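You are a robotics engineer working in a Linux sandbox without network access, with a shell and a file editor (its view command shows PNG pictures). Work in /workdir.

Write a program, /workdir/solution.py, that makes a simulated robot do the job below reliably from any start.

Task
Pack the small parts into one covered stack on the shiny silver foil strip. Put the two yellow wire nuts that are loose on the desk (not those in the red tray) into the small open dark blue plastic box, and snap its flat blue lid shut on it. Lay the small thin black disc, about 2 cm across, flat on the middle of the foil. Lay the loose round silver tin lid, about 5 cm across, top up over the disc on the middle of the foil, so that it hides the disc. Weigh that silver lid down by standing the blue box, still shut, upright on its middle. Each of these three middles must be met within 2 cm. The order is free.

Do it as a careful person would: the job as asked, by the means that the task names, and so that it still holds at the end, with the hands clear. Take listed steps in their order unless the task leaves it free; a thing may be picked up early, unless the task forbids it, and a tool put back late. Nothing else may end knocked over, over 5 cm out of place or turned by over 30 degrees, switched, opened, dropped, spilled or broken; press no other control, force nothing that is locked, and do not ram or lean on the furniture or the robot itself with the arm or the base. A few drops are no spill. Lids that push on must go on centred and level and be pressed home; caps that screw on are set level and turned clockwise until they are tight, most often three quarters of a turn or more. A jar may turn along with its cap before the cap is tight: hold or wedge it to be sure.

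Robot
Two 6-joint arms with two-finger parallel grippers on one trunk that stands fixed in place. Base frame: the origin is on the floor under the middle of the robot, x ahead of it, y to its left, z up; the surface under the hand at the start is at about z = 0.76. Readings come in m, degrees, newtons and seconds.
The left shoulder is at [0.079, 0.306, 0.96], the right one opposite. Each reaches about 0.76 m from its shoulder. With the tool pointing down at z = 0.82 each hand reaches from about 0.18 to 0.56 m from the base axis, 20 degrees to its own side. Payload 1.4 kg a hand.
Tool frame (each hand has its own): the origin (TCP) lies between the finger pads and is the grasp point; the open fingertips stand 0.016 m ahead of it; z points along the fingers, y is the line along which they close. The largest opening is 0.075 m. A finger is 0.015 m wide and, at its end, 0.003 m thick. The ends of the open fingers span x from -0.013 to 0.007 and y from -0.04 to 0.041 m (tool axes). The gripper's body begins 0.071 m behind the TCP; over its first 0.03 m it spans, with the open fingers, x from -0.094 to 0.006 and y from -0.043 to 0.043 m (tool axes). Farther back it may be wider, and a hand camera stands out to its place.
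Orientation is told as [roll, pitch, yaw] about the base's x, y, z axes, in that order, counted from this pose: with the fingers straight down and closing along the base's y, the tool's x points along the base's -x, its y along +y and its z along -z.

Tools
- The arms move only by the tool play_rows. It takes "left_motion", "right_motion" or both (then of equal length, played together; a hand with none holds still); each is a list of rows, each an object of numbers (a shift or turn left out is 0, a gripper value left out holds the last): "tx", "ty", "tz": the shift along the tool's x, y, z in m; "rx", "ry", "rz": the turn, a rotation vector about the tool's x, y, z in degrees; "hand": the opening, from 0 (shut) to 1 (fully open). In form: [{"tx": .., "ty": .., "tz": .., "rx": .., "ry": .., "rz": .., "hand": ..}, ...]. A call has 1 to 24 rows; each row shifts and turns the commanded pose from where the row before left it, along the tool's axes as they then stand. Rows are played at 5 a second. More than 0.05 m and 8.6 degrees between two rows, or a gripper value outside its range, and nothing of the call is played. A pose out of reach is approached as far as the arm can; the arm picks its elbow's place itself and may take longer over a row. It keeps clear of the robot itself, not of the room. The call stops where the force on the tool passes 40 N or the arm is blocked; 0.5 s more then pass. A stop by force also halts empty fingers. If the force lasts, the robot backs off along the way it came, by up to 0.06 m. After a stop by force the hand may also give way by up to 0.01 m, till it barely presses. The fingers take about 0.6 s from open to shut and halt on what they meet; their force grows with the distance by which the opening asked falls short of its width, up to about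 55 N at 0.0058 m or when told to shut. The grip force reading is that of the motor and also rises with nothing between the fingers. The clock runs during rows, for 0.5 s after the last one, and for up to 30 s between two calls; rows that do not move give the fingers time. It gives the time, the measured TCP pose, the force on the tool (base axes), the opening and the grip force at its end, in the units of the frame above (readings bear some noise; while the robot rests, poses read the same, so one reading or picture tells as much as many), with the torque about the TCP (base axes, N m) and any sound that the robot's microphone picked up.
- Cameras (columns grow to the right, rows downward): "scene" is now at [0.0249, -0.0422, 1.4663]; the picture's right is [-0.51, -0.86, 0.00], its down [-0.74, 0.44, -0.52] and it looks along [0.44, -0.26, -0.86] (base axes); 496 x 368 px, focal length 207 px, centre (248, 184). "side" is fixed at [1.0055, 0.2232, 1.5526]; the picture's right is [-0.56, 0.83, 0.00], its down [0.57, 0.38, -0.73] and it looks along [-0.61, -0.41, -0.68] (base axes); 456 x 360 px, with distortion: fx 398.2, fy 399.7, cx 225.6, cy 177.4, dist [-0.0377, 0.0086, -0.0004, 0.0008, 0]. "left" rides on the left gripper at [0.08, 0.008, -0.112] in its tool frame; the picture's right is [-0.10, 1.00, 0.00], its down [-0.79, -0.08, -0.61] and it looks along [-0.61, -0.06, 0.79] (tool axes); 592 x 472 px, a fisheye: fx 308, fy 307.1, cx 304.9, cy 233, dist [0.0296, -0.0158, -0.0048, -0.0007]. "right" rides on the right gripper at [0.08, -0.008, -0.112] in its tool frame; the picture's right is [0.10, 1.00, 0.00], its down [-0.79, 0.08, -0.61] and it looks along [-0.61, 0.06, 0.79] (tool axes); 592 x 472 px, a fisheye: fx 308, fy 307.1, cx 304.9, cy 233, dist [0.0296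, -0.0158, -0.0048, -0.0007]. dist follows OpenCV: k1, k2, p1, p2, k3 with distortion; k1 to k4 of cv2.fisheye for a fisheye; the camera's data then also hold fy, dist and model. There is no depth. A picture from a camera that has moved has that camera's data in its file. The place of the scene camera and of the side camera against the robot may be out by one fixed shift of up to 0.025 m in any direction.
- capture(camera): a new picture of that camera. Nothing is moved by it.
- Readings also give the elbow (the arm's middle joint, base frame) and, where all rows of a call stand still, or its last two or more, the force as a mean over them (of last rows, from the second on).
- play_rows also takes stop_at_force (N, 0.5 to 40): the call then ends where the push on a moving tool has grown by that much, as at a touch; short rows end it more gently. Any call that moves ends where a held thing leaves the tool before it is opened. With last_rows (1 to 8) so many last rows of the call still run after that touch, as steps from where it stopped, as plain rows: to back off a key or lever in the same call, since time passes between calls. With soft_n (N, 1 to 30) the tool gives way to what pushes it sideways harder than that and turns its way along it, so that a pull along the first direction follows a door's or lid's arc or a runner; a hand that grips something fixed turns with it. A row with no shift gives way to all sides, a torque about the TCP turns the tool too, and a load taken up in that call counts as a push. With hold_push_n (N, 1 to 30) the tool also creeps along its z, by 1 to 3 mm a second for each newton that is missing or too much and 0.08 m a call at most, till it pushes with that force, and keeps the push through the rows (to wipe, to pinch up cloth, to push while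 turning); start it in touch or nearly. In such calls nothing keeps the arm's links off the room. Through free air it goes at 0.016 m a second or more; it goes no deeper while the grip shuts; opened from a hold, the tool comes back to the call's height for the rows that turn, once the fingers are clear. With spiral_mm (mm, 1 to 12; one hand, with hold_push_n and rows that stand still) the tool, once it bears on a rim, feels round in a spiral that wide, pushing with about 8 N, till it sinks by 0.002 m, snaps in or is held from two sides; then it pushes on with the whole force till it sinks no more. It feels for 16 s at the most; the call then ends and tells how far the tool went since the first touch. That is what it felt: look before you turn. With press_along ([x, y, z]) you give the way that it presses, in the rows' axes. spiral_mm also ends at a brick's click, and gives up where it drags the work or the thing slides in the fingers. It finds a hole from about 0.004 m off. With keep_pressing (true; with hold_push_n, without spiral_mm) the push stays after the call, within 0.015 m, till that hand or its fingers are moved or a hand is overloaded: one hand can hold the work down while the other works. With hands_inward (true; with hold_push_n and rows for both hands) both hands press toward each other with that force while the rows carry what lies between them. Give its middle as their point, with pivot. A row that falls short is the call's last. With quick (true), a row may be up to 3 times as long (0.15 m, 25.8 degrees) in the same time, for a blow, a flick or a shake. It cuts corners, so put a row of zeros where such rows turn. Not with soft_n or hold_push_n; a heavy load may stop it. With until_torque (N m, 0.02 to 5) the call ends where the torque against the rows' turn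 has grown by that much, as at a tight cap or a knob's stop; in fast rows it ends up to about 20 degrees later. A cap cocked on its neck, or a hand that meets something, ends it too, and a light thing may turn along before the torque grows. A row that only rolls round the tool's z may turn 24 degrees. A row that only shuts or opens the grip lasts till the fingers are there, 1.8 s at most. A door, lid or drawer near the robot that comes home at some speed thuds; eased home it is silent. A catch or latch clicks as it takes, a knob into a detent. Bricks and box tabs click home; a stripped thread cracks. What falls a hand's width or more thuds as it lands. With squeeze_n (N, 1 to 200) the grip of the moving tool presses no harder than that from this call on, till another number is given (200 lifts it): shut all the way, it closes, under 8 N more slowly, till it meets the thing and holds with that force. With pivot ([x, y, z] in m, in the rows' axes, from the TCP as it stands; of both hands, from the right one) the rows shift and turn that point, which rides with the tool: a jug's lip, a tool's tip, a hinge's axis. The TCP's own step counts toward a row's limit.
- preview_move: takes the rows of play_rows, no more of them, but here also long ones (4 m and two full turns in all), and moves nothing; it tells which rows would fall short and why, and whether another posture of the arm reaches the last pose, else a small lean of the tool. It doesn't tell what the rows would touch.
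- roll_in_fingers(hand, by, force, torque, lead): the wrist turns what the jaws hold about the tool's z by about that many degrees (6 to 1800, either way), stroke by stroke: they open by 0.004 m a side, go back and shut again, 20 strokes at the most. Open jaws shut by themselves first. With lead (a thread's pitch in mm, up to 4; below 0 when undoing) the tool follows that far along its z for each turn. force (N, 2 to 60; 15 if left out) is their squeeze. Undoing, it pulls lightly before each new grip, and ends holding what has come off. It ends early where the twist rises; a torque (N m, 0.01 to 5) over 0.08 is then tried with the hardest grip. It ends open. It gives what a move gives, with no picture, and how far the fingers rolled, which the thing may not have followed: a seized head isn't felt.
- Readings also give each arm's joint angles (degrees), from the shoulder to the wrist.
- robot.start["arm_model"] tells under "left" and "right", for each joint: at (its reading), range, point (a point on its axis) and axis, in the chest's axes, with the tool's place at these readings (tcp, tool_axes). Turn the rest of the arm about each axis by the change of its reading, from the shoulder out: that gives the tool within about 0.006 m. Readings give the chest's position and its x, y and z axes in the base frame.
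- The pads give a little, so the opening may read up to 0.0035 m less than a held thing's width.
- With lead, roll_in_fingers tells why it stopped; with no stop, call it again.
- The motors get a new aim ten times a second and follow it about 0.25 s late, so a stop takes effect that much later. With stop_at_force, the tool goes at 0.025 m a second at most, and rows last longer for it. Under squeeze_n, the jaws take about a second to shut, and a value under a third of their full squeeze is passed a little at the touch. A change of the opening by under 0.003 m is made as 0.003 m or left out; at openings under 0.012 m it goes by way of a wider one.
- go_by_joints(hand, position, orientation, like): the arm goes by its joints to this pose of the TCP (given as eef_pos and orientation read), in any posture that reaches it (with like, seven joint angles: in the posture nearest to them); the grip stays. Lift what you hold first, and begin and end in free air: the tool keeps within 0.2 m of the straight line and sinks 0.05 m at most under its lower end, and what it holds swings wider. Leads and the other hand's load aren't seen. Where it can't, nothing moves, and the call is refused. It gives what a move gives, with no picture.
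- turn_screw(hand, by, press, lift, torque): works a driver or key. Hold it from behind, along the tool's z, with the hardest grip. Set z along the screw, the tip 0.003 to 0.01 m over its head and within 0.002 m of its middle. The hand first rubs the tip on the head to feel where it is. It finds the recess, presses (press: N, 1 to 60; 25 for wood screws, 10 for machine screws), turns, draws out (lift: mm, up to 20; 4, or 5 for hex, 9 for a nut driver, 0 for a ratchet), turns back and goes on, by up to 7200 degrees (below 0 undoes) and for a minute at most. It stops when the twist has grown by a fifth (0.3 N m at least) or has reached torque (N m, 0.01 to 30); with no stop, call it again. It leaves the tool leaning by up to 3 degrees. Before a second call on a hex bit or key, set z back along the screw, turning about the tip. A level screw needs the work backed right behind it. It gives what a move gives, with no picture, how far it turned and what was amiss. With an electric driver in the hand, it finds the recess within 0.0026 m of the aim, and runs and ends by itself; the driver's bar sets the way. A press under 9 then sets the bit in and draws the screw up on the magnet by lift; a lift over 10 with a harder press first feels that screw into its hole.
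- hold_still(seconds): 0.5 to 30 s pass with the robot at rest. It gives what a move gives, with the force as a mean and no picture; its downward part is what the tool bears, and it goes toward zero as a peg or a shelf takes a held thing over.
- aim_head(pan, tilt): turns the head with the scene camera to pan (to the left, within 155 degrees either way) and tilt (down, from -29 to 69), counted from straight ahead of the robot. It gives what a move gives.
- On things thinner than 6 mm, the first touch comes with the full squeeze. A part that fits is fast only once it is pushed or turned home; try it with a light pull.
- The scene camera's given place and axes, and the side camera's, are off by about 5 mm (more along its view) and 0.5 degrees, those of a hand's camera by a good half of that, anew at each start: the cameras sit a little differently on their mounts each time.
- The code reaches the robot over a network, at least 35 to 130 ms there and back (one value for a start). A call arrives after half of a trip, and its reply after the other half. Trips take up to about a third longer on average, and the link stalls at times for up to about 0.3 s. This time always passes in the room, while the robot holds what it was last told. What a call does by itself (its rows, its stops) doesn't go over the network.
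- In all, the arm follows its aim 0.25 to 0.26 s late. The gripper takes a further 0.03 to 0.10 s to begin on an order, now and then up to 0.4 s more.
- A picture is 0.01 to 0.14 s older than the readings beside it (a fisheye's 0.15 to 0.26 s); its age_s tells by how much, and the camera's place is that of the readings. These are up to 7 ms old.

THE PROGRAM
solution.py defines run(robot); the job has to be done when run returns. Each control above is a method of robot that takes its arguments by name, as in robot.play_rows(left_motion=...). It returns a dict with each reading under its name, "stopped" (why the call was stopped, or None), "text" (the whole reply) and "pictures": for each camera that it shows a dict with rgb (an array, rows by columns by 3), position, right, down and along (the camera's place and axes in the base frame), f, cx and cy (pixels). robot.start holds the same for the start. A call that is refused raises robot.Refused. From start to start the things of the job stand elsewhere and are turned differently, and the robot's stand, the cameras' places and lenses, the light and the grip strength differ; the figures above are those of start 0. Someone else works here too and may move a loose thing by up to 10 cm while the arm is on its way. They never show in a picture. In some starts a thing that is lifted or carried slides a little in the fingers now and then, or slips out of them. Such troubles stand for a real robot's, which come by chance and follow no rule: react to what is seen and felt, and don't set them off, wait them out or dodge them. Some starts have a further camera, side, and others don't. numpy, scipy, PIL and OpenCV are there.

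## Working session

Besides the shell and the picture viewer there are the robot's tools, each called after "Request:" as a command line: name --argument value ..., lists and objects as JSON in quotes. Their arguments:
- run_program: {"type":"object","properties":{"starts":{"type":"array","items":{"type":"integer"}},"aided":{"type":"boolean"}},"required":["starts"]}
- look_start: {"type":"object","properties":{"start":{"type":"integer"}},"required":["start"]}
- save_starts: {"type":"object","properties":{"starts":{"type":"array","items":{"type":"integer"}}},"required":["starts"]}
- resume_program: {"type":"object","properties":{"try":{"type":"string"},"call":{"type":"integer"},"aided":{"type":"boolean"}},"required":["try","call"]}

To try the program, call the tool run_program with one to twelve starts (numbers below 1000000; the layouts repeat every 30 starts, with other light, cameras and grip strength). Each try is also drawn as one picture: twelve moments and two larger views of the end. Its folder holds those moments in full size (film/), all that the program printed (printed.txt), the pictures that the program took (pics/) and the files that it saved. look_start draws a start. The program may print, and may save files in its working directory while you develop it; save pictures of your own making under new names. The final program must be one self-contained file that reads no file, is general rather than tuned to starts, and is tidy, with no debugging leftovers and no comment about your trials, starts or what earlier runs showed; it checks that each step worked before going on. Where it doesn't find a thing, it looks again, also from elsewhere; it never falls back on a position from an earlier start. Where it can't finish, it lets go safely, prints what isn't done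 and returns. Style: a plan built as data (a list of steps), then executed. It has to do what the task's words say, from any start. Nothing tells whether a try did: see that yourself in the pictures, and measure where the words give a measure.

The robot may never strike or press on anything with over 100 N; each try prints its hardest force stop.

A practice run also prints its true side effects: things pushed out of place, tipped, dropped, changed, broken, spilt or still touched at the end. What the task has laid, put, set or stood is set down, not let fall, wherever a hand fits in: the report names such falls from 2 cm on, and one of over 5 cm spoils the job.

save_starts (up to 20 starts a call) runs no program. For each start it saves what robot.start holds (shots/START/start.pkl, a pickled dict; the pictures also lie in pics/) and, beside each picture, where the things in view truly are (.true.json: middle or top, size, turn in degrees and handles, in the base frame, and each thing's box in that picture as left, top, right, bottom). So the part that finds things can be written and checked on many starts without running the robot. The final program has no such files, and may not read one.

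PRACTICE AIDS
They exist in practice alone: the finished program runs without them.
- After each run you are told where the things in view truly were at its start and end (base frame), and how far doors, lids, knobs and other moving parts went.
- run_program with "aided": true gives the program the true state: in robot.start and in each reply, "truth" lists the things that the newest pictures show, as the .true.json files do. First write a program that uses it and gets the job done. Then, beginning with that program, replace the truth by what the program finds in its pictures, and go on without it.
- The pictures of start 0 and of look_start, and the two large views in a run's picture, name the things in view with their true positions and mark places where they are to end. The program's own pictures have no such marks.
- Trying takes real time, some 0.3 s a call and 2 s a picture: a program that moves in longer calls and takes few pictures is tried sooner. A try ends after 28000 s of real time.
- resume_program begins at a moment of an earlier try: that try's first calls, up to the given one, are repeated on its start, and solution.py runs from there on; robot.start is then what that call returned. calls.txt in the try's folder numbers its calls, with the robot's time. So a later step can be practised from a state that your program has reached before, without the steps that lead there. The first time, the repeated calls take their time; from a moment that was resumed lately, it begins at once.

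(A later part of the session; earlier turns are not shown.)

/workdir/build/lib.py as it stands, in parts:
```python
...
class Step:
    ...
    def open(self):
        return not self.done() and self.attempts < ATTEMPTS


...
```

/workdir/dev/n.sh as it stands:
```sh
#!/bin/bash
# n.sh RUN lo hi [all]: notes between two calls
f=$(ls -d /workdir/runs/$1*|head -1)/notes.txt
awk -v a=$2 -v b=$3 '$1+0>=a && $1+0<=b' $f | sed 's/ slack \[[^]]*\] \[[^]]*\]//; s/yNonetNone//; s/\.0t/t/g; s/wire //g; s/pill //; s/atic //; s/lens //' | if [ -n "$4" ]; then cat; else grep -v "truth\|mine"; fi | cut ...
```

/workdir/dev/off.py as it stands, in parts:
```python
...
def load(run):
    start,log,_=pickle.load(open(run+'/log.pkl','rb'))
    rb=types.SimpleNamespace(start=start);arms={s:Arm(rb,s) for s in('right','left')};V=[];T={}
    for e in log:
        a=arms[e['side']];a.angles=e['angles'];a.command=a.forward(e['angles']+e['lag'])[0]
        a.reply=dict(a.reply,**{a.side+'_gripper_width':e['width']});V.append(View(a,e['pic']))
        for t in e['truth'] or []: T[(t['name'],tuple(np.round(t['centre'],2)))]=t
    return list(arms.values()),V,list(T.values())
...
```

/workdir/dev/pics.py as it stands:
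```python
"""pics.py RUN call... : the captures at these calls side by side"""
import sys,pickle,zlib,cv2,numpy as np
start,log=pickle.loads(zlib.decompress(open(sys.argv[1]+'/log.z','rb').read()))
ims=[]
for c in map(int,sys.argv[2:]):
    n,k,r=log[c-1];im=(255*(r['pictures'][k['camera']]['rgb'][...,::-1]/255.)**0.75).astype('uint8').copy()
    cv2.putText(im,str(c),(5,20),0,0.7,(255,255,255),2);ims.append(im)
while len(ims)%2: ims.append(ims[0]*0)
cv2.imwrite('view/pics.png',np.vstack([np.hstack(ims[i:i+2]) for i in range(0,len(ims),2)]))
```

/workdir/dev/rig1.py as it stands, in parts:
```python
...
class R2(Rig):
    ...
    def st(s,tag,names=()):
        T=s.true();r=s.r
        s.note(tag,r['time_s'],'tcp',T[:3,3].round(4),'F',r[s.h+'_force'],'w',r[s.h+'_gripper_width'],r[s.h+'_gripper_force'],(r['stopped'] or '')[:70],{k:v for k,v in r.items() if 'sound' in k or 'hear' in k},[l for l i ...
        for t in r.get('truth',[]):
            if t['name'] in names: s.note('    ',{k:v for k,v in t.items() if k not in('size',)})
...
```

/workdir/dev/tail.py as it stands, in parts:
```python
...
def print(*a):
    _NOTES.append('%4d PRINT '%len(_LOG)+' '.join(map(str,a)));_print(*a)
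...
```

View /workdir/view/pics.png

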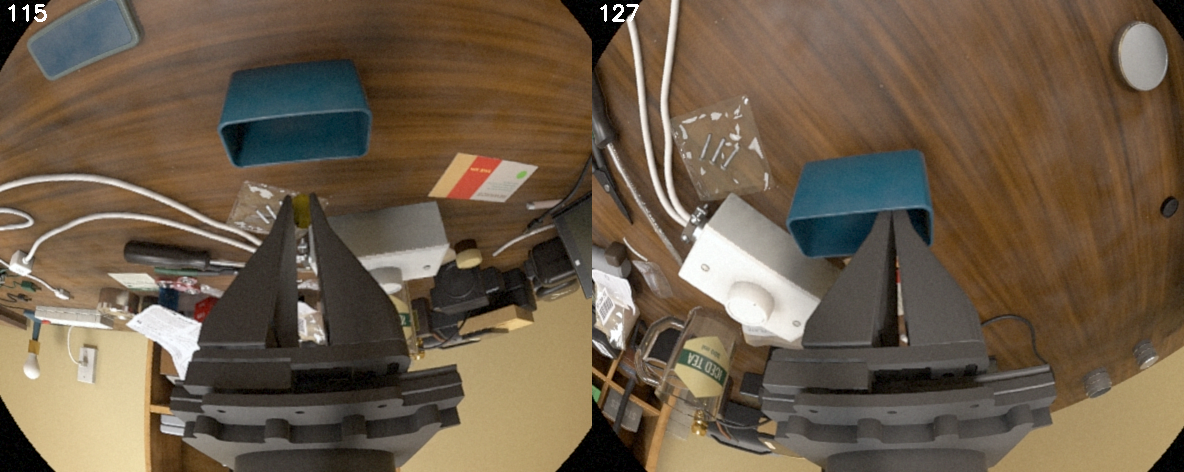

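```bash
cd /workdir && ./dev/n.sh 020_start13 68 92 a | cut -c1-210 | head -24; ./dev/n.sh 020_start2 170 190 | cut -c1-200;  python3 - <<'E'
import pickle,zlib,re
start,log=pickle.loads(zlib.decompress(open('/workdir/runs/020_start2/log.z','rb').read()))
for i in range(176,184):
    n,k,r=log[i]
    if isinstance(r,dict) and n!='capture' and 'left_eef_pos' in r:
        t=r['text'];j=t.find('out of reach')
        print(i+1,n,[len(v) if isinstance(v,list) else v for v in k.values()],r['right_eef_pos'],r['right_orientation'],r['right_joint angles'],t[j:j+200] if j>0 else '')
E
```

```text
  70 plate edge 0.169
  70 search blue box 22 True ('[320 -62 760]', False)
  70 search blue lid 22 True ('[247 -205 760]', False)
  70 search tin lid 22 True ('[292 -13 760]', False)
  70 search black disc 22 True ('[433 10 760]', False)
  70 search first nut 22 True ('[419 122 760]', False)
  70 search second nut 22 True ('[335 13 760]', False)
  70 search foil 22 True ('[213 -119 760]', False)
  70 stock [('blue box', '[320 -62]'), ('blue lid', '[247 -205]'), ('tin lid', '[292 -13]'), ('black disc', '[433 10]'), ('first nut', '[419 122]'), ('second nut', '[335 13]'), ('foil', '[213 -119]')] ['[-8.6 1
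  71 grip 0.031 -> 0.0314
  73 PLAN first nut Inside ('left', '[419 122 770][-30 0]', 0.011, 0.0)
  76 look left [419 122 820][-30 0] box:0.95 lid:0.99 disc:0.93 first:0.99 second:0.97
  76      truth nut[421 110 769]y53t0 box[317 -71 781]y-135t0 nut[334 4 769]y61t0 cap[431 -3 763]y141t0 bag[208 -123 767]  tin lid[290 -21 765]y-135t0
  76      mine  box[319.3 -61.7 760.0]y46.8 lid[291.5 -12.8 760.0]y0.0 disc[432.6 9.3 760.0]y0.0 nut[418.7 121.5 760.0]y0.0 nut[335.0 12.9 760.0]y0.0 
  79 lowered err [-0.9 0.6 -0.4] [-0.07 -0.21] F [-5.9, 3.1, 0.9]
  80 grip 0 -> 0.0076
  81 release [307 -72 791][-43 0] 1.2
  85 look left [373 -74 781][-13 0] box:0.77 lid:0.96 disc:0.92 second:0.98
  85      truth nut[370 -86 781]y69t1 box[317 -71 781]y-135t0 nut[334 4 769]y61t0 cap[431 -3 763]y141t0 bag[208 -123 767]  tin lid[290 -21 765]y-135t0  box lid[240 -212 763]y-135t0
  85      mine  box[319.9 -61.2 760.0]y46.8 lid[291.5 -12.3 760.0]y0.0 disc[432.6 9.7 760.0]y0.0 nut[335.5 13.4 760.0]y0.0 hold [-3.4 0.0 25.5][-0.0 179.8 0.2]
  86 release [307 -71 791][-43 0] 1.2
  86 PRINT Setback: the left arm has no way there
  87 release [307 -71 791][-43 0] 1.2
  90 look left [373 -74 781][-13 0] box:0.8 lid:0.94 disc:0.91 second:0.97
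 173 look right [234 -136 820][45 -0] lid:0.83 disc:0.93 foil:0.96
 174 grip 0.071 -> 0.0708
 175 preview: right hand would fall short: row 2 (row 2: the arm would meet the robot's body; short by 0.038 m and 0.0 degrees; no clear posture reaches the last pose from here; it does with the tool 
 177 PLAN tin lid Over ('right', '[219 -10 764][60 -24]', 0.051, 3.3)
 180 look right [219 -10 822][60 -24] box:0.88 lid:0.98 disc:0.96 foil:0.98
 182 PRINT Setback: the right arm was stopped: out of reach
 187 PLAN tin lid Over ('right', '[220 -9 762][30 0]', 0.051, 1.2)
 190 look right [220 -9 820][30 0] lid:0.97 disc:0.93 foil:0.92
178 play_rows [9] [0.2144, 0.0048, 0.8357] [2.1, 21.0, 66.9] [63.2, 52.3, 0.0, 69.3, 79.5, 89.2, -3.5] 
179 hold_still [0.5] [0.2144, 0.0049, 0.8357] [2.1, 21.0, 66.9] [63.2, 52.3, 0.0, 69.3, 79.5, 89.2, -3.5] 
181 play_rows [2] [0.2143, 0.0056, 0.8355] [2.0, 20.9, 66.7] [63.2, 52.4, 0.0, 69.1, 79.5, 89.3, -3.2] 
182 play_rows [7] [0.2136, 0.0063, 0.8096] [1.8, 21.2, 67.0] [63.5, 55.0, 0.0, 70.5, 75.7, 89.5, -3.2] out of reach, approached as far as the arm can: row 3 (row 3: the arm would meet the robot's body; short by 0.004 m and 0.0 degrees)
right joints allow a turn about the tool's z of: [120.0, 0.0]
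chest
183 play_rows [3] [0.2125, 0.0034, 0.8379] [1.9, 22.6, 67.0] [63.5, 53.3, 0.0, 67.8, 81.6, 89.5, -3.3] 
184 go_by_joints ['right', 3, 3, 7] [0.2125, 0.003, 0.8373] [2.0, 22.6, 67.0] [63.4, 53.3, 0.0, 67.8, 81.5, 89.4, -3.3] 
```

```bash
cd /workdir && grep -h "preview:" runs/*/notes.txt | sed 's/.*would fall short//; s/(.*//' | sort | uniq -c; ./dev/n.sh 020_start6 132 186 a | grep -v "release\|mine" | sed 's/nut\[[^]]*\]y[-0-9]*t[0-9]* //g; s/cap\[[^]]*\]y[-0-9]*t[0-9]* //; s/bag\[[^]]*\] //' | cut -c1-170;  ./dev/n.sh 020_start6 225 354 a | grep -v "release\|mine\|lowered\|grip\|!!" | sed 's/nut\[[^]]*\]y[-0-9]*t[0-9]* //g; s/box\[[^]]*\]y[-0-9]*t[0-9]* //; s/box lid.*//' | cut -c1-130
```

```text
     78 : row 1 
      7 : row 1, 2 
      3 : row 2 
      1 : row 3 
 133 lowered err [1.0 0.6 0.2] [-0.22 0.05] F [-1.3, -1.9, 1.8]
 134 grip 0 -> 0.0313
 139 look right [287 40 814][149 -0] box:0.78 disc:0.85 foil:0.84
 139      truth box[333 11 781]y-91t0  tin lid[220 40 765]y-90t0  box lid[285 39 814]y-31t1
 141 !! play_rows stopped in row 13 (right hand): the held thing left the tool; the commanded pose is now the measured one None
 141 PRINT Setback: the right arm was stopped: stopped in row 13 (right hand): the held thing left the tool; the commanded pose is now the measured one
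 144 grip 0.075 -> 0.0748
 147 look right [362 24 870][24 0] box:0.63 disc:0.87
 147      truth box[333 11 781]y-91t0  tin lid[220 40 765]y-90t0  box lid[326 16 805]y-82t0
 150 look right [338 31 870][79 0] box:0.55? lid:0.98 disc:0.75
 150      truth box[333 11 781]y-91t0  tin lid[220 40 765]y-90t0  box lid[326 16 805]y-82t0
 153 look right [352 2 870][-31 0] box:0.64 foil:0.84
 153      truth box[333 11 781]y-91t0  tin lid[220 40 765]y-90t0  box lid[326 16 805]y-82t0
 153 search blue lid 3 True ('[327 17 802]', False)
 154 grip 0.052 -> 0.0516
 156 PLAN blue lid SnapOn ('right', '[327 17 802][98 0]', 0.032, 0.3)
 160 look right [327 17 820][98 0] lid:0.89 lid:0.93 foil:0.81
 160      truth box[333 11 781]y-91t0  tin lid[220 40 765]y-90t0  box lid[326 16 805]y-82t0
 163 lowered err [-0.2 -0.3 -0.7] [0.16 0.06] F [-0.1, 0.7, 1.8]
 164 grip 0 -> 0.0313
 169 look right [288 40 812][148 -0] box:0.16? disc:0.86 foil:0.83
 169      truth box[324 11 781]y-86t0  tin lid[220 40 765]y-90t0  box lid[287 41 818]y-31t0
 169 PRINT Setback: the blue box is not where it was
 174 look right [362 24 870][24 0] disc:0.86
 174      truth box[324 11 781]y-86t0  tin lid[220 40 765]y-90t0  box lid[361 23 878]y-155t0
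 177 look right [338 31 870][79 0] lid:0.97
 177      truth box[324 11 781]y-86t0  tin lid[220 40 765]y-90t0  box lid[337 31 873]y-100t0
 180 look right [352 1 870][-31 0] foil:0.85
 180      truth box[324 11 781]y-86t0  tin lid[220 40 765]y-90t0  box lid[351 3 875]y150t0
 180 search blue box 3 True ('[326 11 760]', False)
 185 look right [276 35 812][154 -0] box:0.79 disc:0.87 foil:0.82
 185      truth box[324 11 781]y-86t0  tin lid[220 40 765]y-90t0  box lid[272 34 817]y-25t0
 227 look left [235 -89 820][-60 -0] box:0.94 disc:0.92 foil:0.97
 227      truth cap[234 -91 765]y-140t3 bag[233 -91 764]  tin lid[220 40 765]y-90t0  
 230 PLAN tin lid Over ('left', '[221 41 762][-15 0]', 0.051, 1.2)
 233 look left [221 41 820][-15 0] box:0.79 lid:0.94 disc:0.95 foil:0.94
 233      truth cap[234 -91 765]y-140t3 bag[233 -91 764]  tin lid[220 40 765]y-90t0  
 240 PRINT Setback: the left arm was stopped: stopped in row 8 (left hand): the held thing left the tool; the commanded pose is no
 248 look right [271 -72 870][25 0] box:0.96 disc:0.89 foil:0.85
 248      truth cap[231 -87 764]y-97t3 bag[233 -90 763]  tin lid[239 -51 765]y-119t1  
 251 look right [247 -65 870][80 0] disc:0.82 foil:0.85
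 251      truth cap[231 -87 764]y-97t3 bag[233 -90 763]  tin lid[239 -51 765]y-119t1  
 254 look right [261 -95 870][-30 0] box:0.96 disc:0.89 foil:0.86
 254      truth cap[231 -87 764]y-97t3 bag[233 -90 763]  tin lid[239 -51 765]y-119t1  
 254 search tin lid 3 True ('[240 -51 761]', False)
 257 PLAN tin lid Over ('right', '[240 -51 763][45 0]', 0.051, 0.1)
 260 look right [240 -51 820][45 0] box:0.87 lid:0.67 disc:0.91 foil:0.92
 260      truth cap[231 -87 764]y-97t3 bag[233 -90 763]  tin lid[239 -51 765]y-119t1  
 265 PRINT Setback: the right arm was stopped: stopped in row 4 (right hand): the held thing left the tool; the commanded pose is 
 271 look right [267 -34 870][27 0] box:0.95 disc:0.95 foil:0.85
 271      truth cap[232 -88 765]y-95t5 bag[234 -89 763]  tin lid[242 -49 765]y-114t1  
 274 look right [244 -28 870][82 0] box:0.94 disc:0.89 foil:0.83
 274      truth cap[232 -88 765]y-95t5 bag[234 -89 763]  tin lid[242 -49 765]y-114t1  
 277 look right [258 -57 870][-28 0] box:0.97 disc:0.94 foil:0.86
 277      truth cap[232 -88 765]y-95t5 bag[234 -89 763]  tin lid[242 -49 765]y-114t1  
 277 search tin lid 3 True ('[243 -48 761]', False)
 280 PLAN tin lid Over ('right', '[243 -48 763][45 0]', 0.051, 0.0)
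 283 look right [243 -48 820][45 0] lid:0.7 disc:0.9 foil:0.94
 283      truth cap[232 -88 765]y-95t5 bag[234 -89 763]  tin lid[242 -49 765]y-114t1  
 288 PRINT Setback: the right arm was stopped: stopped in row 4 (right hand): the held thing left the tool; the commanded pose is 
 294 look right [267 -35 870][27 0] box:0.94 disc:0.95 foil:0.84
 294      truth cap[234 -86 764]y-100t6 bag[236 -87 762]  tin lid[244 -45 765]y-118t1  
 297 look right [243 -29 870][82 0] box:0.94 disc:0.92 foil:0.85
 297      truth cap[234 -86 764]y-100t6 bag[236 -87 762]  tin lid[244 -45 765]y-118t1  
 300 look right [258 -58 870][-28 0] box:0.97 disc:0.94 foil:0.86
 300      truth cap[234 -86 764]y-100t6 bag[236 -87 762]  tin lid[244 -45 765]y-118t1  
 300 search tin lid 3 True ('[245 -44 761]', False)
 304 PLAN tin lid Over ('left', '[245 -44 763][-60 0]', 0.051, 0.0)
 308 look left [245 -44 820][-60 0] box:0.89 lid:0.67 disc:0.91 foil:0.99
 308      truth cap[234 -86 764]y-100t6 bag[236 -87 762]  tin lid[244 -45 765]y-118t1  
 318 look left [250 -111 798][-60 -0] disc:0.94 foil:0.98
 318      truth cap[233 -85 765]y-100t4 bag[236 -87 764]  tin lid[251 -112 800]y-120t0  
 329 look left [234 -85 820][-60 -0] box:0.95 lid:0.79 foil:0.94
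 329      truth cap[233 -78 764]y-113t1 bag[235 -86 762]  tin lid[233 -85 765]y-130t0  
 332 PLAN blue box OnTop ('left', '[325 12 784][-85 0]', 0.032, 0.2)
 335 look left [325 12 820][-85 0] box:0.71
 335      truth cap[233 -78 764]y-113t1 bag[235 -86 762]  tin lid[233 -85 765]y-130t0  
 343 look left [261 -133 820][-60 -0] lid:0.74
 343      truth cap[233 -78 764]y-113t1 bag[235 -86 762]  tin lid[233 -85 765]y-130t0  
 352 look left [234 -86 831][-60 -0] box:0.77
 352      truth cap[233 -78 764]y-113t1 bag[235 -86 762]  tin lid[233 -85 765]y-130t0  
 354 real 1425 cpu 105
```

```bash
cd /workdir && cat > dev/calls.py <<'E'
"""calls.py RUN side lo hi"""
import pickle,zlib,sys
start,log=pickle.loads(zlib.decompress(open('/workdir/runs/'+sys.argv[1]+'/log.z','rb').read()));s=sys.argv[2]
for lo,hi in zip(sys.argv[3::2],sys.argv[4::2]):
  for i in range(int(lo)-1,int(hi)):
    n,k,r=log[i]
    if isinstance(r,dict) and n!='capture' and s+'_eef_pos' in r:
        t=r['text'];j=t.find('out of reach')
        print(i+1,r['time_s'],n[:4],[len(v) if isinstance(v,list) else v for v in k.values()],r[s+'_eef_pos'],r[s+'_orientation'],r[s+'_force'],r[s+'_gripper_width'],r[s+'_gripper_force'],t[j:j+150] if j>0 else '',(r['stopped'] or '')[:20],r.get('heard') or '')
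E
python3 dev/calls.py 020_start6 right 134 142 261 266 284 289;python3 dev/calls.py 020_start6 left 234 241 310 325; python3 dev/pics.py runs/020_start6 160 260
```

```text
134 192.6 play [1, 20] [0.316, -0.1246, 0.777] [-1.5, -1.5, 89.0] [-1.2, -0.9, 1.5] 0.0313 20.0   
136 194.2 play [3] [0.3166, -0.1268, 0.8023] [-1.4, -1.4, 89.3] [-0.9, 0.2, -2.7] 0.0313 19.4   
137 197.4 play [13] [0.2801, 0.0482, 0.8346] [-2.5, -0.9, 148.3] [-1.3, -4.3, -0.1] 0.0311 19.0   
138 198.5 hold [0.5] [0.28, 0.0483, 0.8345] [-2.5, -0.9, 148.4] [-1.6, -3.1, 0.2] 0.0311 18.7   
141 203.1 play [13] [0.3286, 0.0187, 0.8334] [-1.4, -2.1, 88.3] [1.4, 3.0, 0.9] 0.0 3.9  stopped in row 13 (r 
142 204.3 play [3] [0.3268, 0.0162, 0.866] [-0.8, -1.3, 88.3] [-4.0, -4.7, -2.6] 0.0 3.6   
261 402.1 play [2] [0.2316, -0.0441, 0.8375] [0.6, -2.2, 44.1] [-3.1, -4.1, -0.3] 0.071 0.2   
262 404.2 play [7] [0.2315, -0.0412, 0.781] [0.9, -2.5, 44.6] [0.1, -0.9, 1.8] 0.071 0.0   
263 406.7 play [1, 15.0] [0.2305, -0.0426, 0.7799] [1.0, -2.2, 44.4] [0.2, 0.5, 0.3] 0.05 13.6   
265 410.2 play [4] [0.2324, -0.0407, 0.818] [0.9, -2.8, 44.6] [-0.7, -2.4, 0.0] 0.0205 0.1  stopped in row 4 (ri 
266 411.6 play [3] [0.2315, -0.0437, 0.853] [0.8, -1.8, 44.5] [-0.1, -0.8, -1.7] 0.0 38.5   
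284 442.6 play [2] [0.233, -0.0418, 0.838] [0.9, -2.2, 44.6] [-2.0, -2.9, -0.2] 0.0718 0.0   
285 444.8 play [7] [0.233, -0.0398, 0.7816] [0.9, -2.5, 44.5] [0.2, 0.2, 2.7] 0.0718 0.0   
286 447.4 play [1, 15.0] [0.2333, -0.0404, 0.7809] [0.7, -2.5, 44.4] [2.2, 2.0, 1.0] 0.0502 9.4   
288 449.8 play [4] [0.2324, -0.0423, 0.8157] [1.2, -2.1, 44.1] [-0.1, -0.2, -2.6] 0.0359 0.1  stopped in row 4 (ri 
289 451.2 play [3] [0.2295, -0.0456, 0.851] [1.0, -1.1, 44.3] [-0.5, -0.1, -3.3] 0.0151 0.1   
234 347.7 play [2] [0.2128, 0.0318, 0.8407] [-2.9, -0.4, -11.8] [0.2, -2.0, -0.9] 0.0713 0.1   
235 350.0 play [7] [0.2099, 0.0306, 0.7825] [-2.8, 0.0, -11.8] [0.5, 0.6, 1.6] 0.0713 0.1   
236 351.2 play [2] [0.2116, 0.0325, 0.7809] [-2.9, -0.2, -11.8] [0.1, -0.9, 1.1] 0.0713 0.0   
237 353.8 play [1, 15.0] [0.2112, 0.033, 0.7809] [-2.6, -0.2, -11.9] [-1.9, 1.7, 0.0] 0.0491 13.9   
239 355.9 play [4] [0.2118, 0.0335, 0.8172] [-2.8, -0.3, -11.7] [0.3, -0.6, -2.0] 0.0491 14.4   
240 359.5 play [11] [0.2314, -0.0917, 0.8208] [-2.5, -1.5, -47.7] [-3.9, 6.9, -0.3] 0.0208 0.1  stopped in row 8 (le 
241 361.1 play [3] [0.2311, -0.0891, 0.8521] [-2.3, -0.8, -47.7] [-2.8, 6.5, -1.8] 0.0 12.4   
310 490.9 play [7] [0.2352, -0.0542, 0.7901] [-2.0, -2.8, -57.0] [1.6, -1.0, 3.5] 0.0713 0.1   
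311 492.1 play [2] [0.2345, -0.0528, 0.7855] [-2.0, -2.6, -57.0] [-0.6, 1.1, 2.6] 0.0713 0.0   
312 493.3 play [2] [0.233, -0.0507, 0.7827] [-2.1, -1.9, -57.0] [-1.2, 1.5, 1.1] 0.0713 0.0   
313 495.7 play [1, 15.0] [0.233, -0.0507, 0.7826] [-2.0, -2.0, -57.1] [1.1, 1.0, 2.0] 0.05 11.0   
315 497.8 play [4] [0.2355, -0.0523, 0.818] [-2.1, -2.3, -57.0] [-0.7, 0.3, -2.1] 0.05 11.8   
316 499.6 play [5] [0.2386, -0.1182, 0.8201] [-2.4, -2.3, -57.1] [-2.0, 6.9, -0.5] 0.05 12.0   
317 501.0 hold [0.5] [0.2386, -0.1183, 0.8201] [-2.4, -2.3, -57.1] [-2.0, 6.3, 0.0] 0.05 11.8   
320 503.3 play [3] [0.221, -0.0907, 0.8175] [-2.3, -1.6, -56.7] [4.3, -8.9, -2.1] 0.05 11.8   
321 506.0 play [9] [0.2211, -0.0933, 0.7866] [-2.2, -2.2, -57.1] [0.9, -1.4, 1.9] 0.05 12.0   
322 507.2 play [2] [0.222, -0.0934, 0.7851] [-2.3, -2.3, -57.0] [0.0, -0.2, 2.0] 0.05 11.7   
323 508.5 play [2] [0.2221, -0.0933, 0.7846] [-2.3, -2.4, -56.9] [-0.2, -0.9, 1.3] 0.05 11.5   
324 509.7 play [2] [0.2227, -0.092, 0.7844] [-2.4, -2.2, -57.0] [0.5, -0.5, 1.7] 0.05 11.9   
325 510.9 play [1] [0.2225, -0.0922, 0.784] [-2.4, -2.2, -56.9] [0.6, -2.1, 1.9] 0.0589 0.2   
```

View /workdir/view/pics.png

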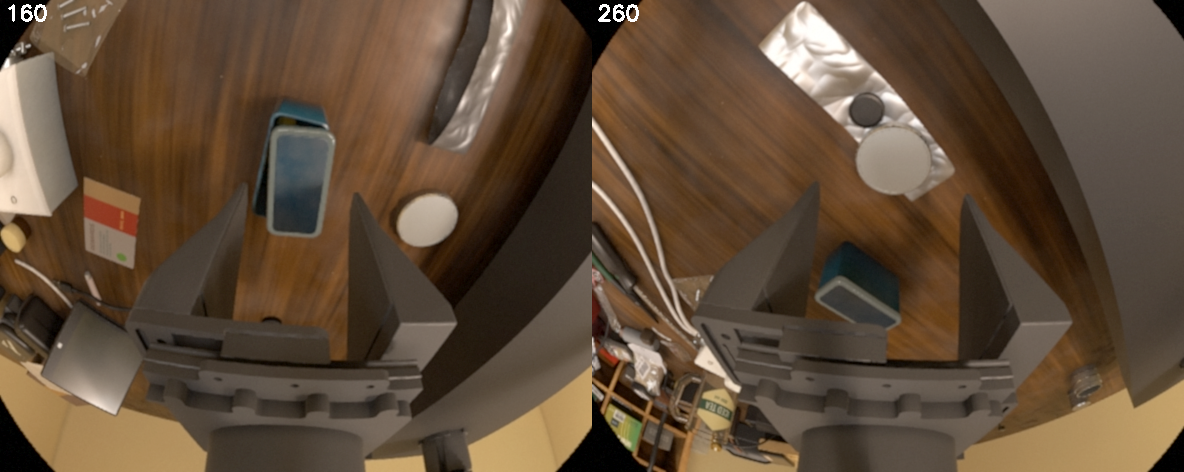

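```bash
cd /workdir && ls src && wc -l src/*.py && cat src/00_head.py src/10_geom.py src/20_arm.py
```

```text
00_head.py
10_geom.py
20_arm.py
30_view.py
40_calib.py
50_things.py
60_scene.py
70_plan.py
80_work.py
85_place.py
90_job.py
   16 src/00_head.py
   81 src/10_geom.py
  214 src/20_arm.py
  172 src/30_view.py
  187 src/40_calib.py
  168 src/50_things.py
  232 src/60_scene.py
   78 src/70_plan.py
  301 src/80_work.py
  178 src/85_place.py
   95 src/90_job.py
 1722 total
"""Pack two wire nuts into the blue box and stack disc, tin lid and box on the foil."""
import copy
import itertools
from dataclasses import dataclass

import cv2
import numpy as np
from scipy.spatial.transform import Rotation

DESK = 0.76
DEG = np.pi / 180


class Setback(Exception):
    """An attempt went wrong in a way that another attempt may mend."""


# ---------------------------------------------------------------- geometry

FINGERS_DOWN = np.diag([-1.0, 1.0, -1.0])
TIP = np.array([-0.003, 0.0, 0.016])      # between the fingertips, in the tool's frame


def turn(vector):
    return cv2.Rodrigues(np.asarray(vector, float))[0]


def turn_vector(matrix):
    return Rotation.from_matrix(matrix).as_rotvec()


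def frame(axes, origin):
    result = np.eye(4)
    result[:3, :3], result[:3, 3] = axes, origin
    return result


def frame_from_columns(columns, origin):
    u, _, vt = np.linalg.svd(np.array(columns, float).T)
    return frame(u @ vt, origin)


def apply(pose, points):
    return points @ pose[:3, :3].T + pose[:3, 3]


def difference(pose, other):
    """The shift and the turn, both in base axes, that lead from other to pose."""
    return np.r_[pose[:3, 3] - other[:3, 3], turn_vector(pose[:3, :3] @ other[:3, :3].T)]


def wrap(angle, period=2 * np.pi):
    return (angle + period / 2) % period - period / 2


def heading(yaw):
    return np.array([np.cos(yaw), np.sin(yaw)])


def tool_pose(aim):
    """An aim is (x, y, z, yaw, lean): where the fingertips are, how the hand is turned
    about the vertical, and how far the fingers lean forward about their closing line."""
    axes = turn([0, 0, aim[3]]) @ turn([0, -aim[4], 0]) @ FINGERS_DOWN
    return frame(axes, np.asarray(aim[:3]) - axes @ TIP)


def raised(aim, height):
    return aim + [0, 0, height, 0, 0]


# The hand's shape in the tool's frame. A finger is a wedge; each section gives its z,
# its span along x and its thickness.
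FINGER = [(0.016, -0.008, 0.0065, 0.003), (0.0, -0.023, 0.007, 0.008), (-0.024, -0.047, 0.007, 0.0125),
          (-0.044, -0.068, 0.007, 0.024), (-0.06, -0.085, 0.007, 0.028)]
PLATE_EDGE, PLATE_TOP = 0.164, 0.858      # the plate that the arms stand on


def finger_sections(side, opening):
    return np.array([[(x, side * (opening / 2 + out), z) for x in (back, front) for out in (0, thick)]
                     for z, back, front, thick in FINGER])


def finger_points(opening, step):
    """Points on both fingers, `step` apart along them."""
    table = np.array(FINGER)[::-1]
    z = np.arange(TIP[2], table[0, 0], -step)
    back, front, thick = (np.interp(z, table[:, 0], column) for column in table.T[1:])
    return np.concatenate([np.c_[back + part * (front - back), side * (opening / 2 + out * thick), z]
                           for side in (-1, 1) for out in (0, 1) for part in np.linspace(0, 1, 5)])


def hand_points(opening):
    """Points on the fingers and on the undersides of the gripper's body and its camera."""
    body = np.mgrid[-0.094:0.006:11j, -0.045:0.045:10j, -0.071:-0.071:1j]
    camera = np.mgrid[0.01:0.1:10j, -0.03:0.03:7j, -0.088:-0.088:1j]
    return np.concatenate([finger_points(opening, 0.004), body.reshape(3, -1).T, camera.reshape(3, -1).T])


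# ---------------------------------------------------------------- arms

JOINTS = [0, 1, 3, 4, 5, 6]
MAX_OPENING = 0.075
SHOULDER_ROOM = 0.085                                         # kept between the camera and the arm's own base
JOINT_STIFFNESS = np.array([80, 80, 80, 10, 10, 10.0])        # N m per radian
JOINT_PLAY = np.array([-0.17, -0.03, 0, -0.02, -0.06, -0.04]) * DEG
JOINT_SAG = np.array([0, 0.9, 0.3, 6.3, 10, 0]) * DEG         # per metre of the hand's lever
HAND_CENTRE = np.array([-0.04, 0, -0.1])
USUAL_ERRORS = np.r_[np.zeros(10), -0.8 * DEG, np.zeros(7)]
JOINT_TRAIL = np.array([0.2, 0.6, 0.28, 0.2, 0.24, 0.28]) * DEG   # by which friction holds it back


class Arm:
    """One arm, steered in true coordinates.

    `errors` holds what the calibration has found: six joint offsets, then the shift and
    turn of the arm's base, then those of the camera on its mount.
    """

    def __init__(self, robot, side):
        start = robot.start
        model = start["arm_model"][side]
        chest = np.array(start["chest position"])
        self.robot, self.side, self.reply = robot, side, start
        self.sign = 1 if side == "left" else -1
        self.zero = np.radians(model["at"])[JOINTS]
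        self.range = np.radians(model["range"])[JOINTS]
        self.points = np.array(model["point"])[JOINTS] + chest
        self.axes = np.array(model["axis"])[JOINTS]
        self.axes /= np.linalg.norm(self.axes, axis=1, keepdims=True)
        self.zero_pose = frame_from_columns(model["tool_axes"], model["tcp"] + chest)
        self.mount = np.linalg.inv(self.zero_pose) @ camera_pose(start["pictures"][side])
        self.expected_errors = USUAL_ERRORS.copy()
        self.errors = USUAL_ERRORS.copy()
        self.angles = self.zero.copy()
        self.command = self.zero_pose.copy()
        self.aim = self.present_aim()
        self.drag = np.zeros(6)        # from -1 to 1: which way friction holds each joint back
        self.drift = np.zeros(6)       # what each joint has lately lagged beyond that
        self.astray = False            # a stop has left the commanded pose unknown
        self.greys = []                # the hand's colour in each of its camera's pictures

    # -- kinematics

    def forward(self, angles):
        """The tool's pose at these joint angles, and its Jacobian."""
        pose, axes, points = np.eye(4), [], []
        for axis, point, change in zip(self.axes, self.points, angles - self.zero):
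            axes.append(pose[:3, :3] @ axis)
            points.append(apply(pose, point))
            spin = turn(axis * change)
            pose = pose @ frame(spin, point - spin @ point)
        pose = pose @ self.zero_pose
        return pose, np.c_[np.cross(axes, pose[:3, 3] - np.array(points)), axes].T

    def inverse(self, pose, angles):
        """The joint angles near `angles` that give this pose, or None."""
        for _ in range(25):
            reached, jacobian = self.forward(angles)
            error = difference(pose, reached)
            if np.abs(error).max() < 1e-5:
                return angles
            step = np.linalg.solve(jacobian.T @ jacobian + 1e-5 * np.eye(6), jacobian.T @ error)
            angles = angles + step * min(1, 0.5 / np.abs(step).max())
        return None

    def unread(self, angles, lag):
        """By how much the joints truly stand beyond their readings."""
        pose, jacobian = self.forward(angles)
        lever = jacobian[2] + np.cross(jacobian[3:].T, pose[:3, :3] @ HAND_CENTRE)[:, 2]
        return self.errors[:6] + JOINT_PLAY * np.clip(lag / (0.2 * DEG), -1, 1) - JOINT_SAG * lever

    def true_base(self):
        tilt = turn(self.errors[9:12])
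        return frame(tilt, self.points[0] - tilt @ self.points[0] + self.errors[6:9])

    def true_mount(self):
        return self.mount @ frame(turn(self.errors[15:]), self.errors[12:15])

    def true_tool(self, angles, lag):
        return self.true_base() @ self.forward(angles + self.unread(angles, lag))[0]

    def angles_for(self, aim, lag=0.0):
        """The joint readings at which the hand truly stands at this aim, or None."""
        bearing = self.bearing(aim)
        near = np.array([-self.sign * bearing, 0.5, 1.5, 1.0, 1.57, self.sign * (aim[3] - bearing)])
        angles = self.inverse(np.linalg.inv(self.true_base()) @ tool_pose(aim), near)
        return None if angles is None else angles - self.unread(angles - self.errors[:6], lag)

    def bearing(self, place):
        return np.arctan2(place[1] - self.points[0, 1], place[0] - self.points[0, 0])

    def ease(self, aim):
        """How far, in radians, the joints stay from their limits at this aim."""
        angles = self.angles_for(aim)
        camera = (tool_pose(aim) @ self.mount)[:2, 3]
        if angles is None or np.linalg.norm(camera - self.points[0, :2]) < SHOULDER_ROOM:
            return -1.0
        return min((angles - self.range[:, 0]).min(), (self.range[:, 1] - angles).min(),
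                   angles[2] - 30 * DEG)

    # -- readings

    def reading(self, name):
        return self.reply[f"{self.side}_{name}"]

    @property
    def width(self):
        return self.reading("gripper_width")

    def read_pose(self):
        axes = Rotation.from_euler("xyz", self.reading("orientation"), degrees=True).as_matrix()
        return frame(axes @ FINGERS_DOWN, self.reading("eef_pos"))

    def lag(self):
        commanded = self.inverse(self.command, self.angles)
        return np.zeros(6) if commanded is None else commanded - self.angles

    def tool(self):
        return self.true_tool(self.angles, self.lag())

    def present_aim(self):
        pose = self.tool()
        tip = apply(pose, TIP)
        yaw = np.arctan2(-pose[0, 1], pose[1, 1])
        yaw = self.bearing(tip) + wrap(yaw - self.bearing(tip))
        return np.r_[tip, yaw, np.arctan2(pose[:2, 2] @ heading(yaw), -pose[2, 2])]

    def note(self, reply):
        self.reply = reply
        guess = np.radians(self.reading("joint angles"))[JOINTS]
        angles = self.inverse(self.read_pose(), guess)
        self.angles = guess if angles is None else angles

    # -- moves

    def rows_through(self, poses):
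        rows = []
        for before, after in zip([self.command] + poses, poses):
            step = np.linalg.inv(before) @ after
            values = np.r_[step[:3, 3], turn_vector(step[:3, :3]) / DEG]
            rows.append(dict(zip(("tx", "ty", "tz", "rx", "ry", "rz"), map(float, values))))
        return rows

    def play(self, poses):
        for first in range(0, len(poses), 24):
            part = poses[first:first + 24]
            self.note(self.robot.play_rows(**{self.side + "_motion": self.rows_through(part)}))
            self.command = part[-1]
            if self.reply["stopped"] or "out of reach" in self.reply["text"]:
                self.astray = True
                raise Setback(f"the {self.side} arm was stopped: {self.reply['stopped'] or 'out of reach'}")

    def move(self, *aims, pace=0.03):
        """Go through these aims in straight lines, leading each joint by what it trails."""
        path = []
        for start, end in zip((self.aim,) + aims, aims):
            change = np.asarray(end) - start
            count = int(max(np.linalg.norm(change[:3]) / pace, np.linalg.norm(change[3:]) / (6 * DEG))) + 1
            path += [start + change * (i + 1) / count for i in range(count)]
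        angles, lag, poses = self.angles, self.lag(), []
        for aim in path:
            wanted = self.angles_for(aim, lag)
            if wanted is None:
                raise Setback(f"the {self.side} arm cannot follow the way")
            way = wanted - angles
            self.drag += (np.sign(way) - self.drag) * np.tanh(np.abs(way) / (0.15 * DEG))
            lag = self.drift + JOINT_TRAIL * self.drag
            angles = self.angles_for(aim, lag)
            poses.append(self.forward(angles + lag)[0])
        self.aim = np.array(aims[-1], float)
        self.play(poses)
        self.drift += 0.3 * np.clip(self.lag() - lag, -0.4 * DEG, 0.4 * DEG)

    def miss(self):
        """From the fingertips to where they were last sent."""
        return (self.aim - self.present_aim())[:3]

    def push_down(self, force):
        """Press straight down with this force, by winding up the soft joints."""
        wound = self.angles - self.forward(self.angles)[1][2] * force / JOINT_STIFFNESS
        before = self.angles + self.lag()
        self.play([self.forward(before + (wound - before) * part)[0] for part in (0.25, 0.5, 0.75, 1)])

    def may_reach(self, aim):
        """Ask the robot whether it would come down to this aim without meeting itself."""
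        poses = [self.forward(self.angles_for(each))[0] for each in (raised(aim, 0.05), aim)]
        text = self.robot.preview_move(**{self.side + "_motion": self.rows_through(poses)})["text"]
        return "short: row 2" not in text and "short: row 1, 2" not in text

    def regain_command(self):
        """After a stop the commanded pose is unknown: rise a little and set it anew."""
        self.command = self.read_pose()
        poses = [frame(np.eye(3), [0, 0, height]) @ self.command for height in (0.01, 0.025, 0.04)]
        self.note(self.robot.play_rows(**{self.side + "_motion": self.rows_through(poses)}))
        self.command = self.read_pose()
        self.note(self.robot.go_by_joints(hand=self.side, position=self.reading("eef_pos"),
                                          orientation=self.reading("orientation"),
                                          like=self.reading("joint angles")))
        self.aim, self.astray = self.present_aim(), False

    def rest(self, seconds=0.5):
        self.note(self.robot.hold_still(seconds=seconds))

    def grip(self, opening, **options):
        row = {"hand": float(np.clip(opening / MAX_OPENING, 0, 1))}
        self.note(self.robot.play_rows(**{self.side + "_motion": [row]}, **options))


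def camera_pose(picture):
    return frame_from_columns([picture[k] for k in ("right", "down", "along")], picture["position"])
```

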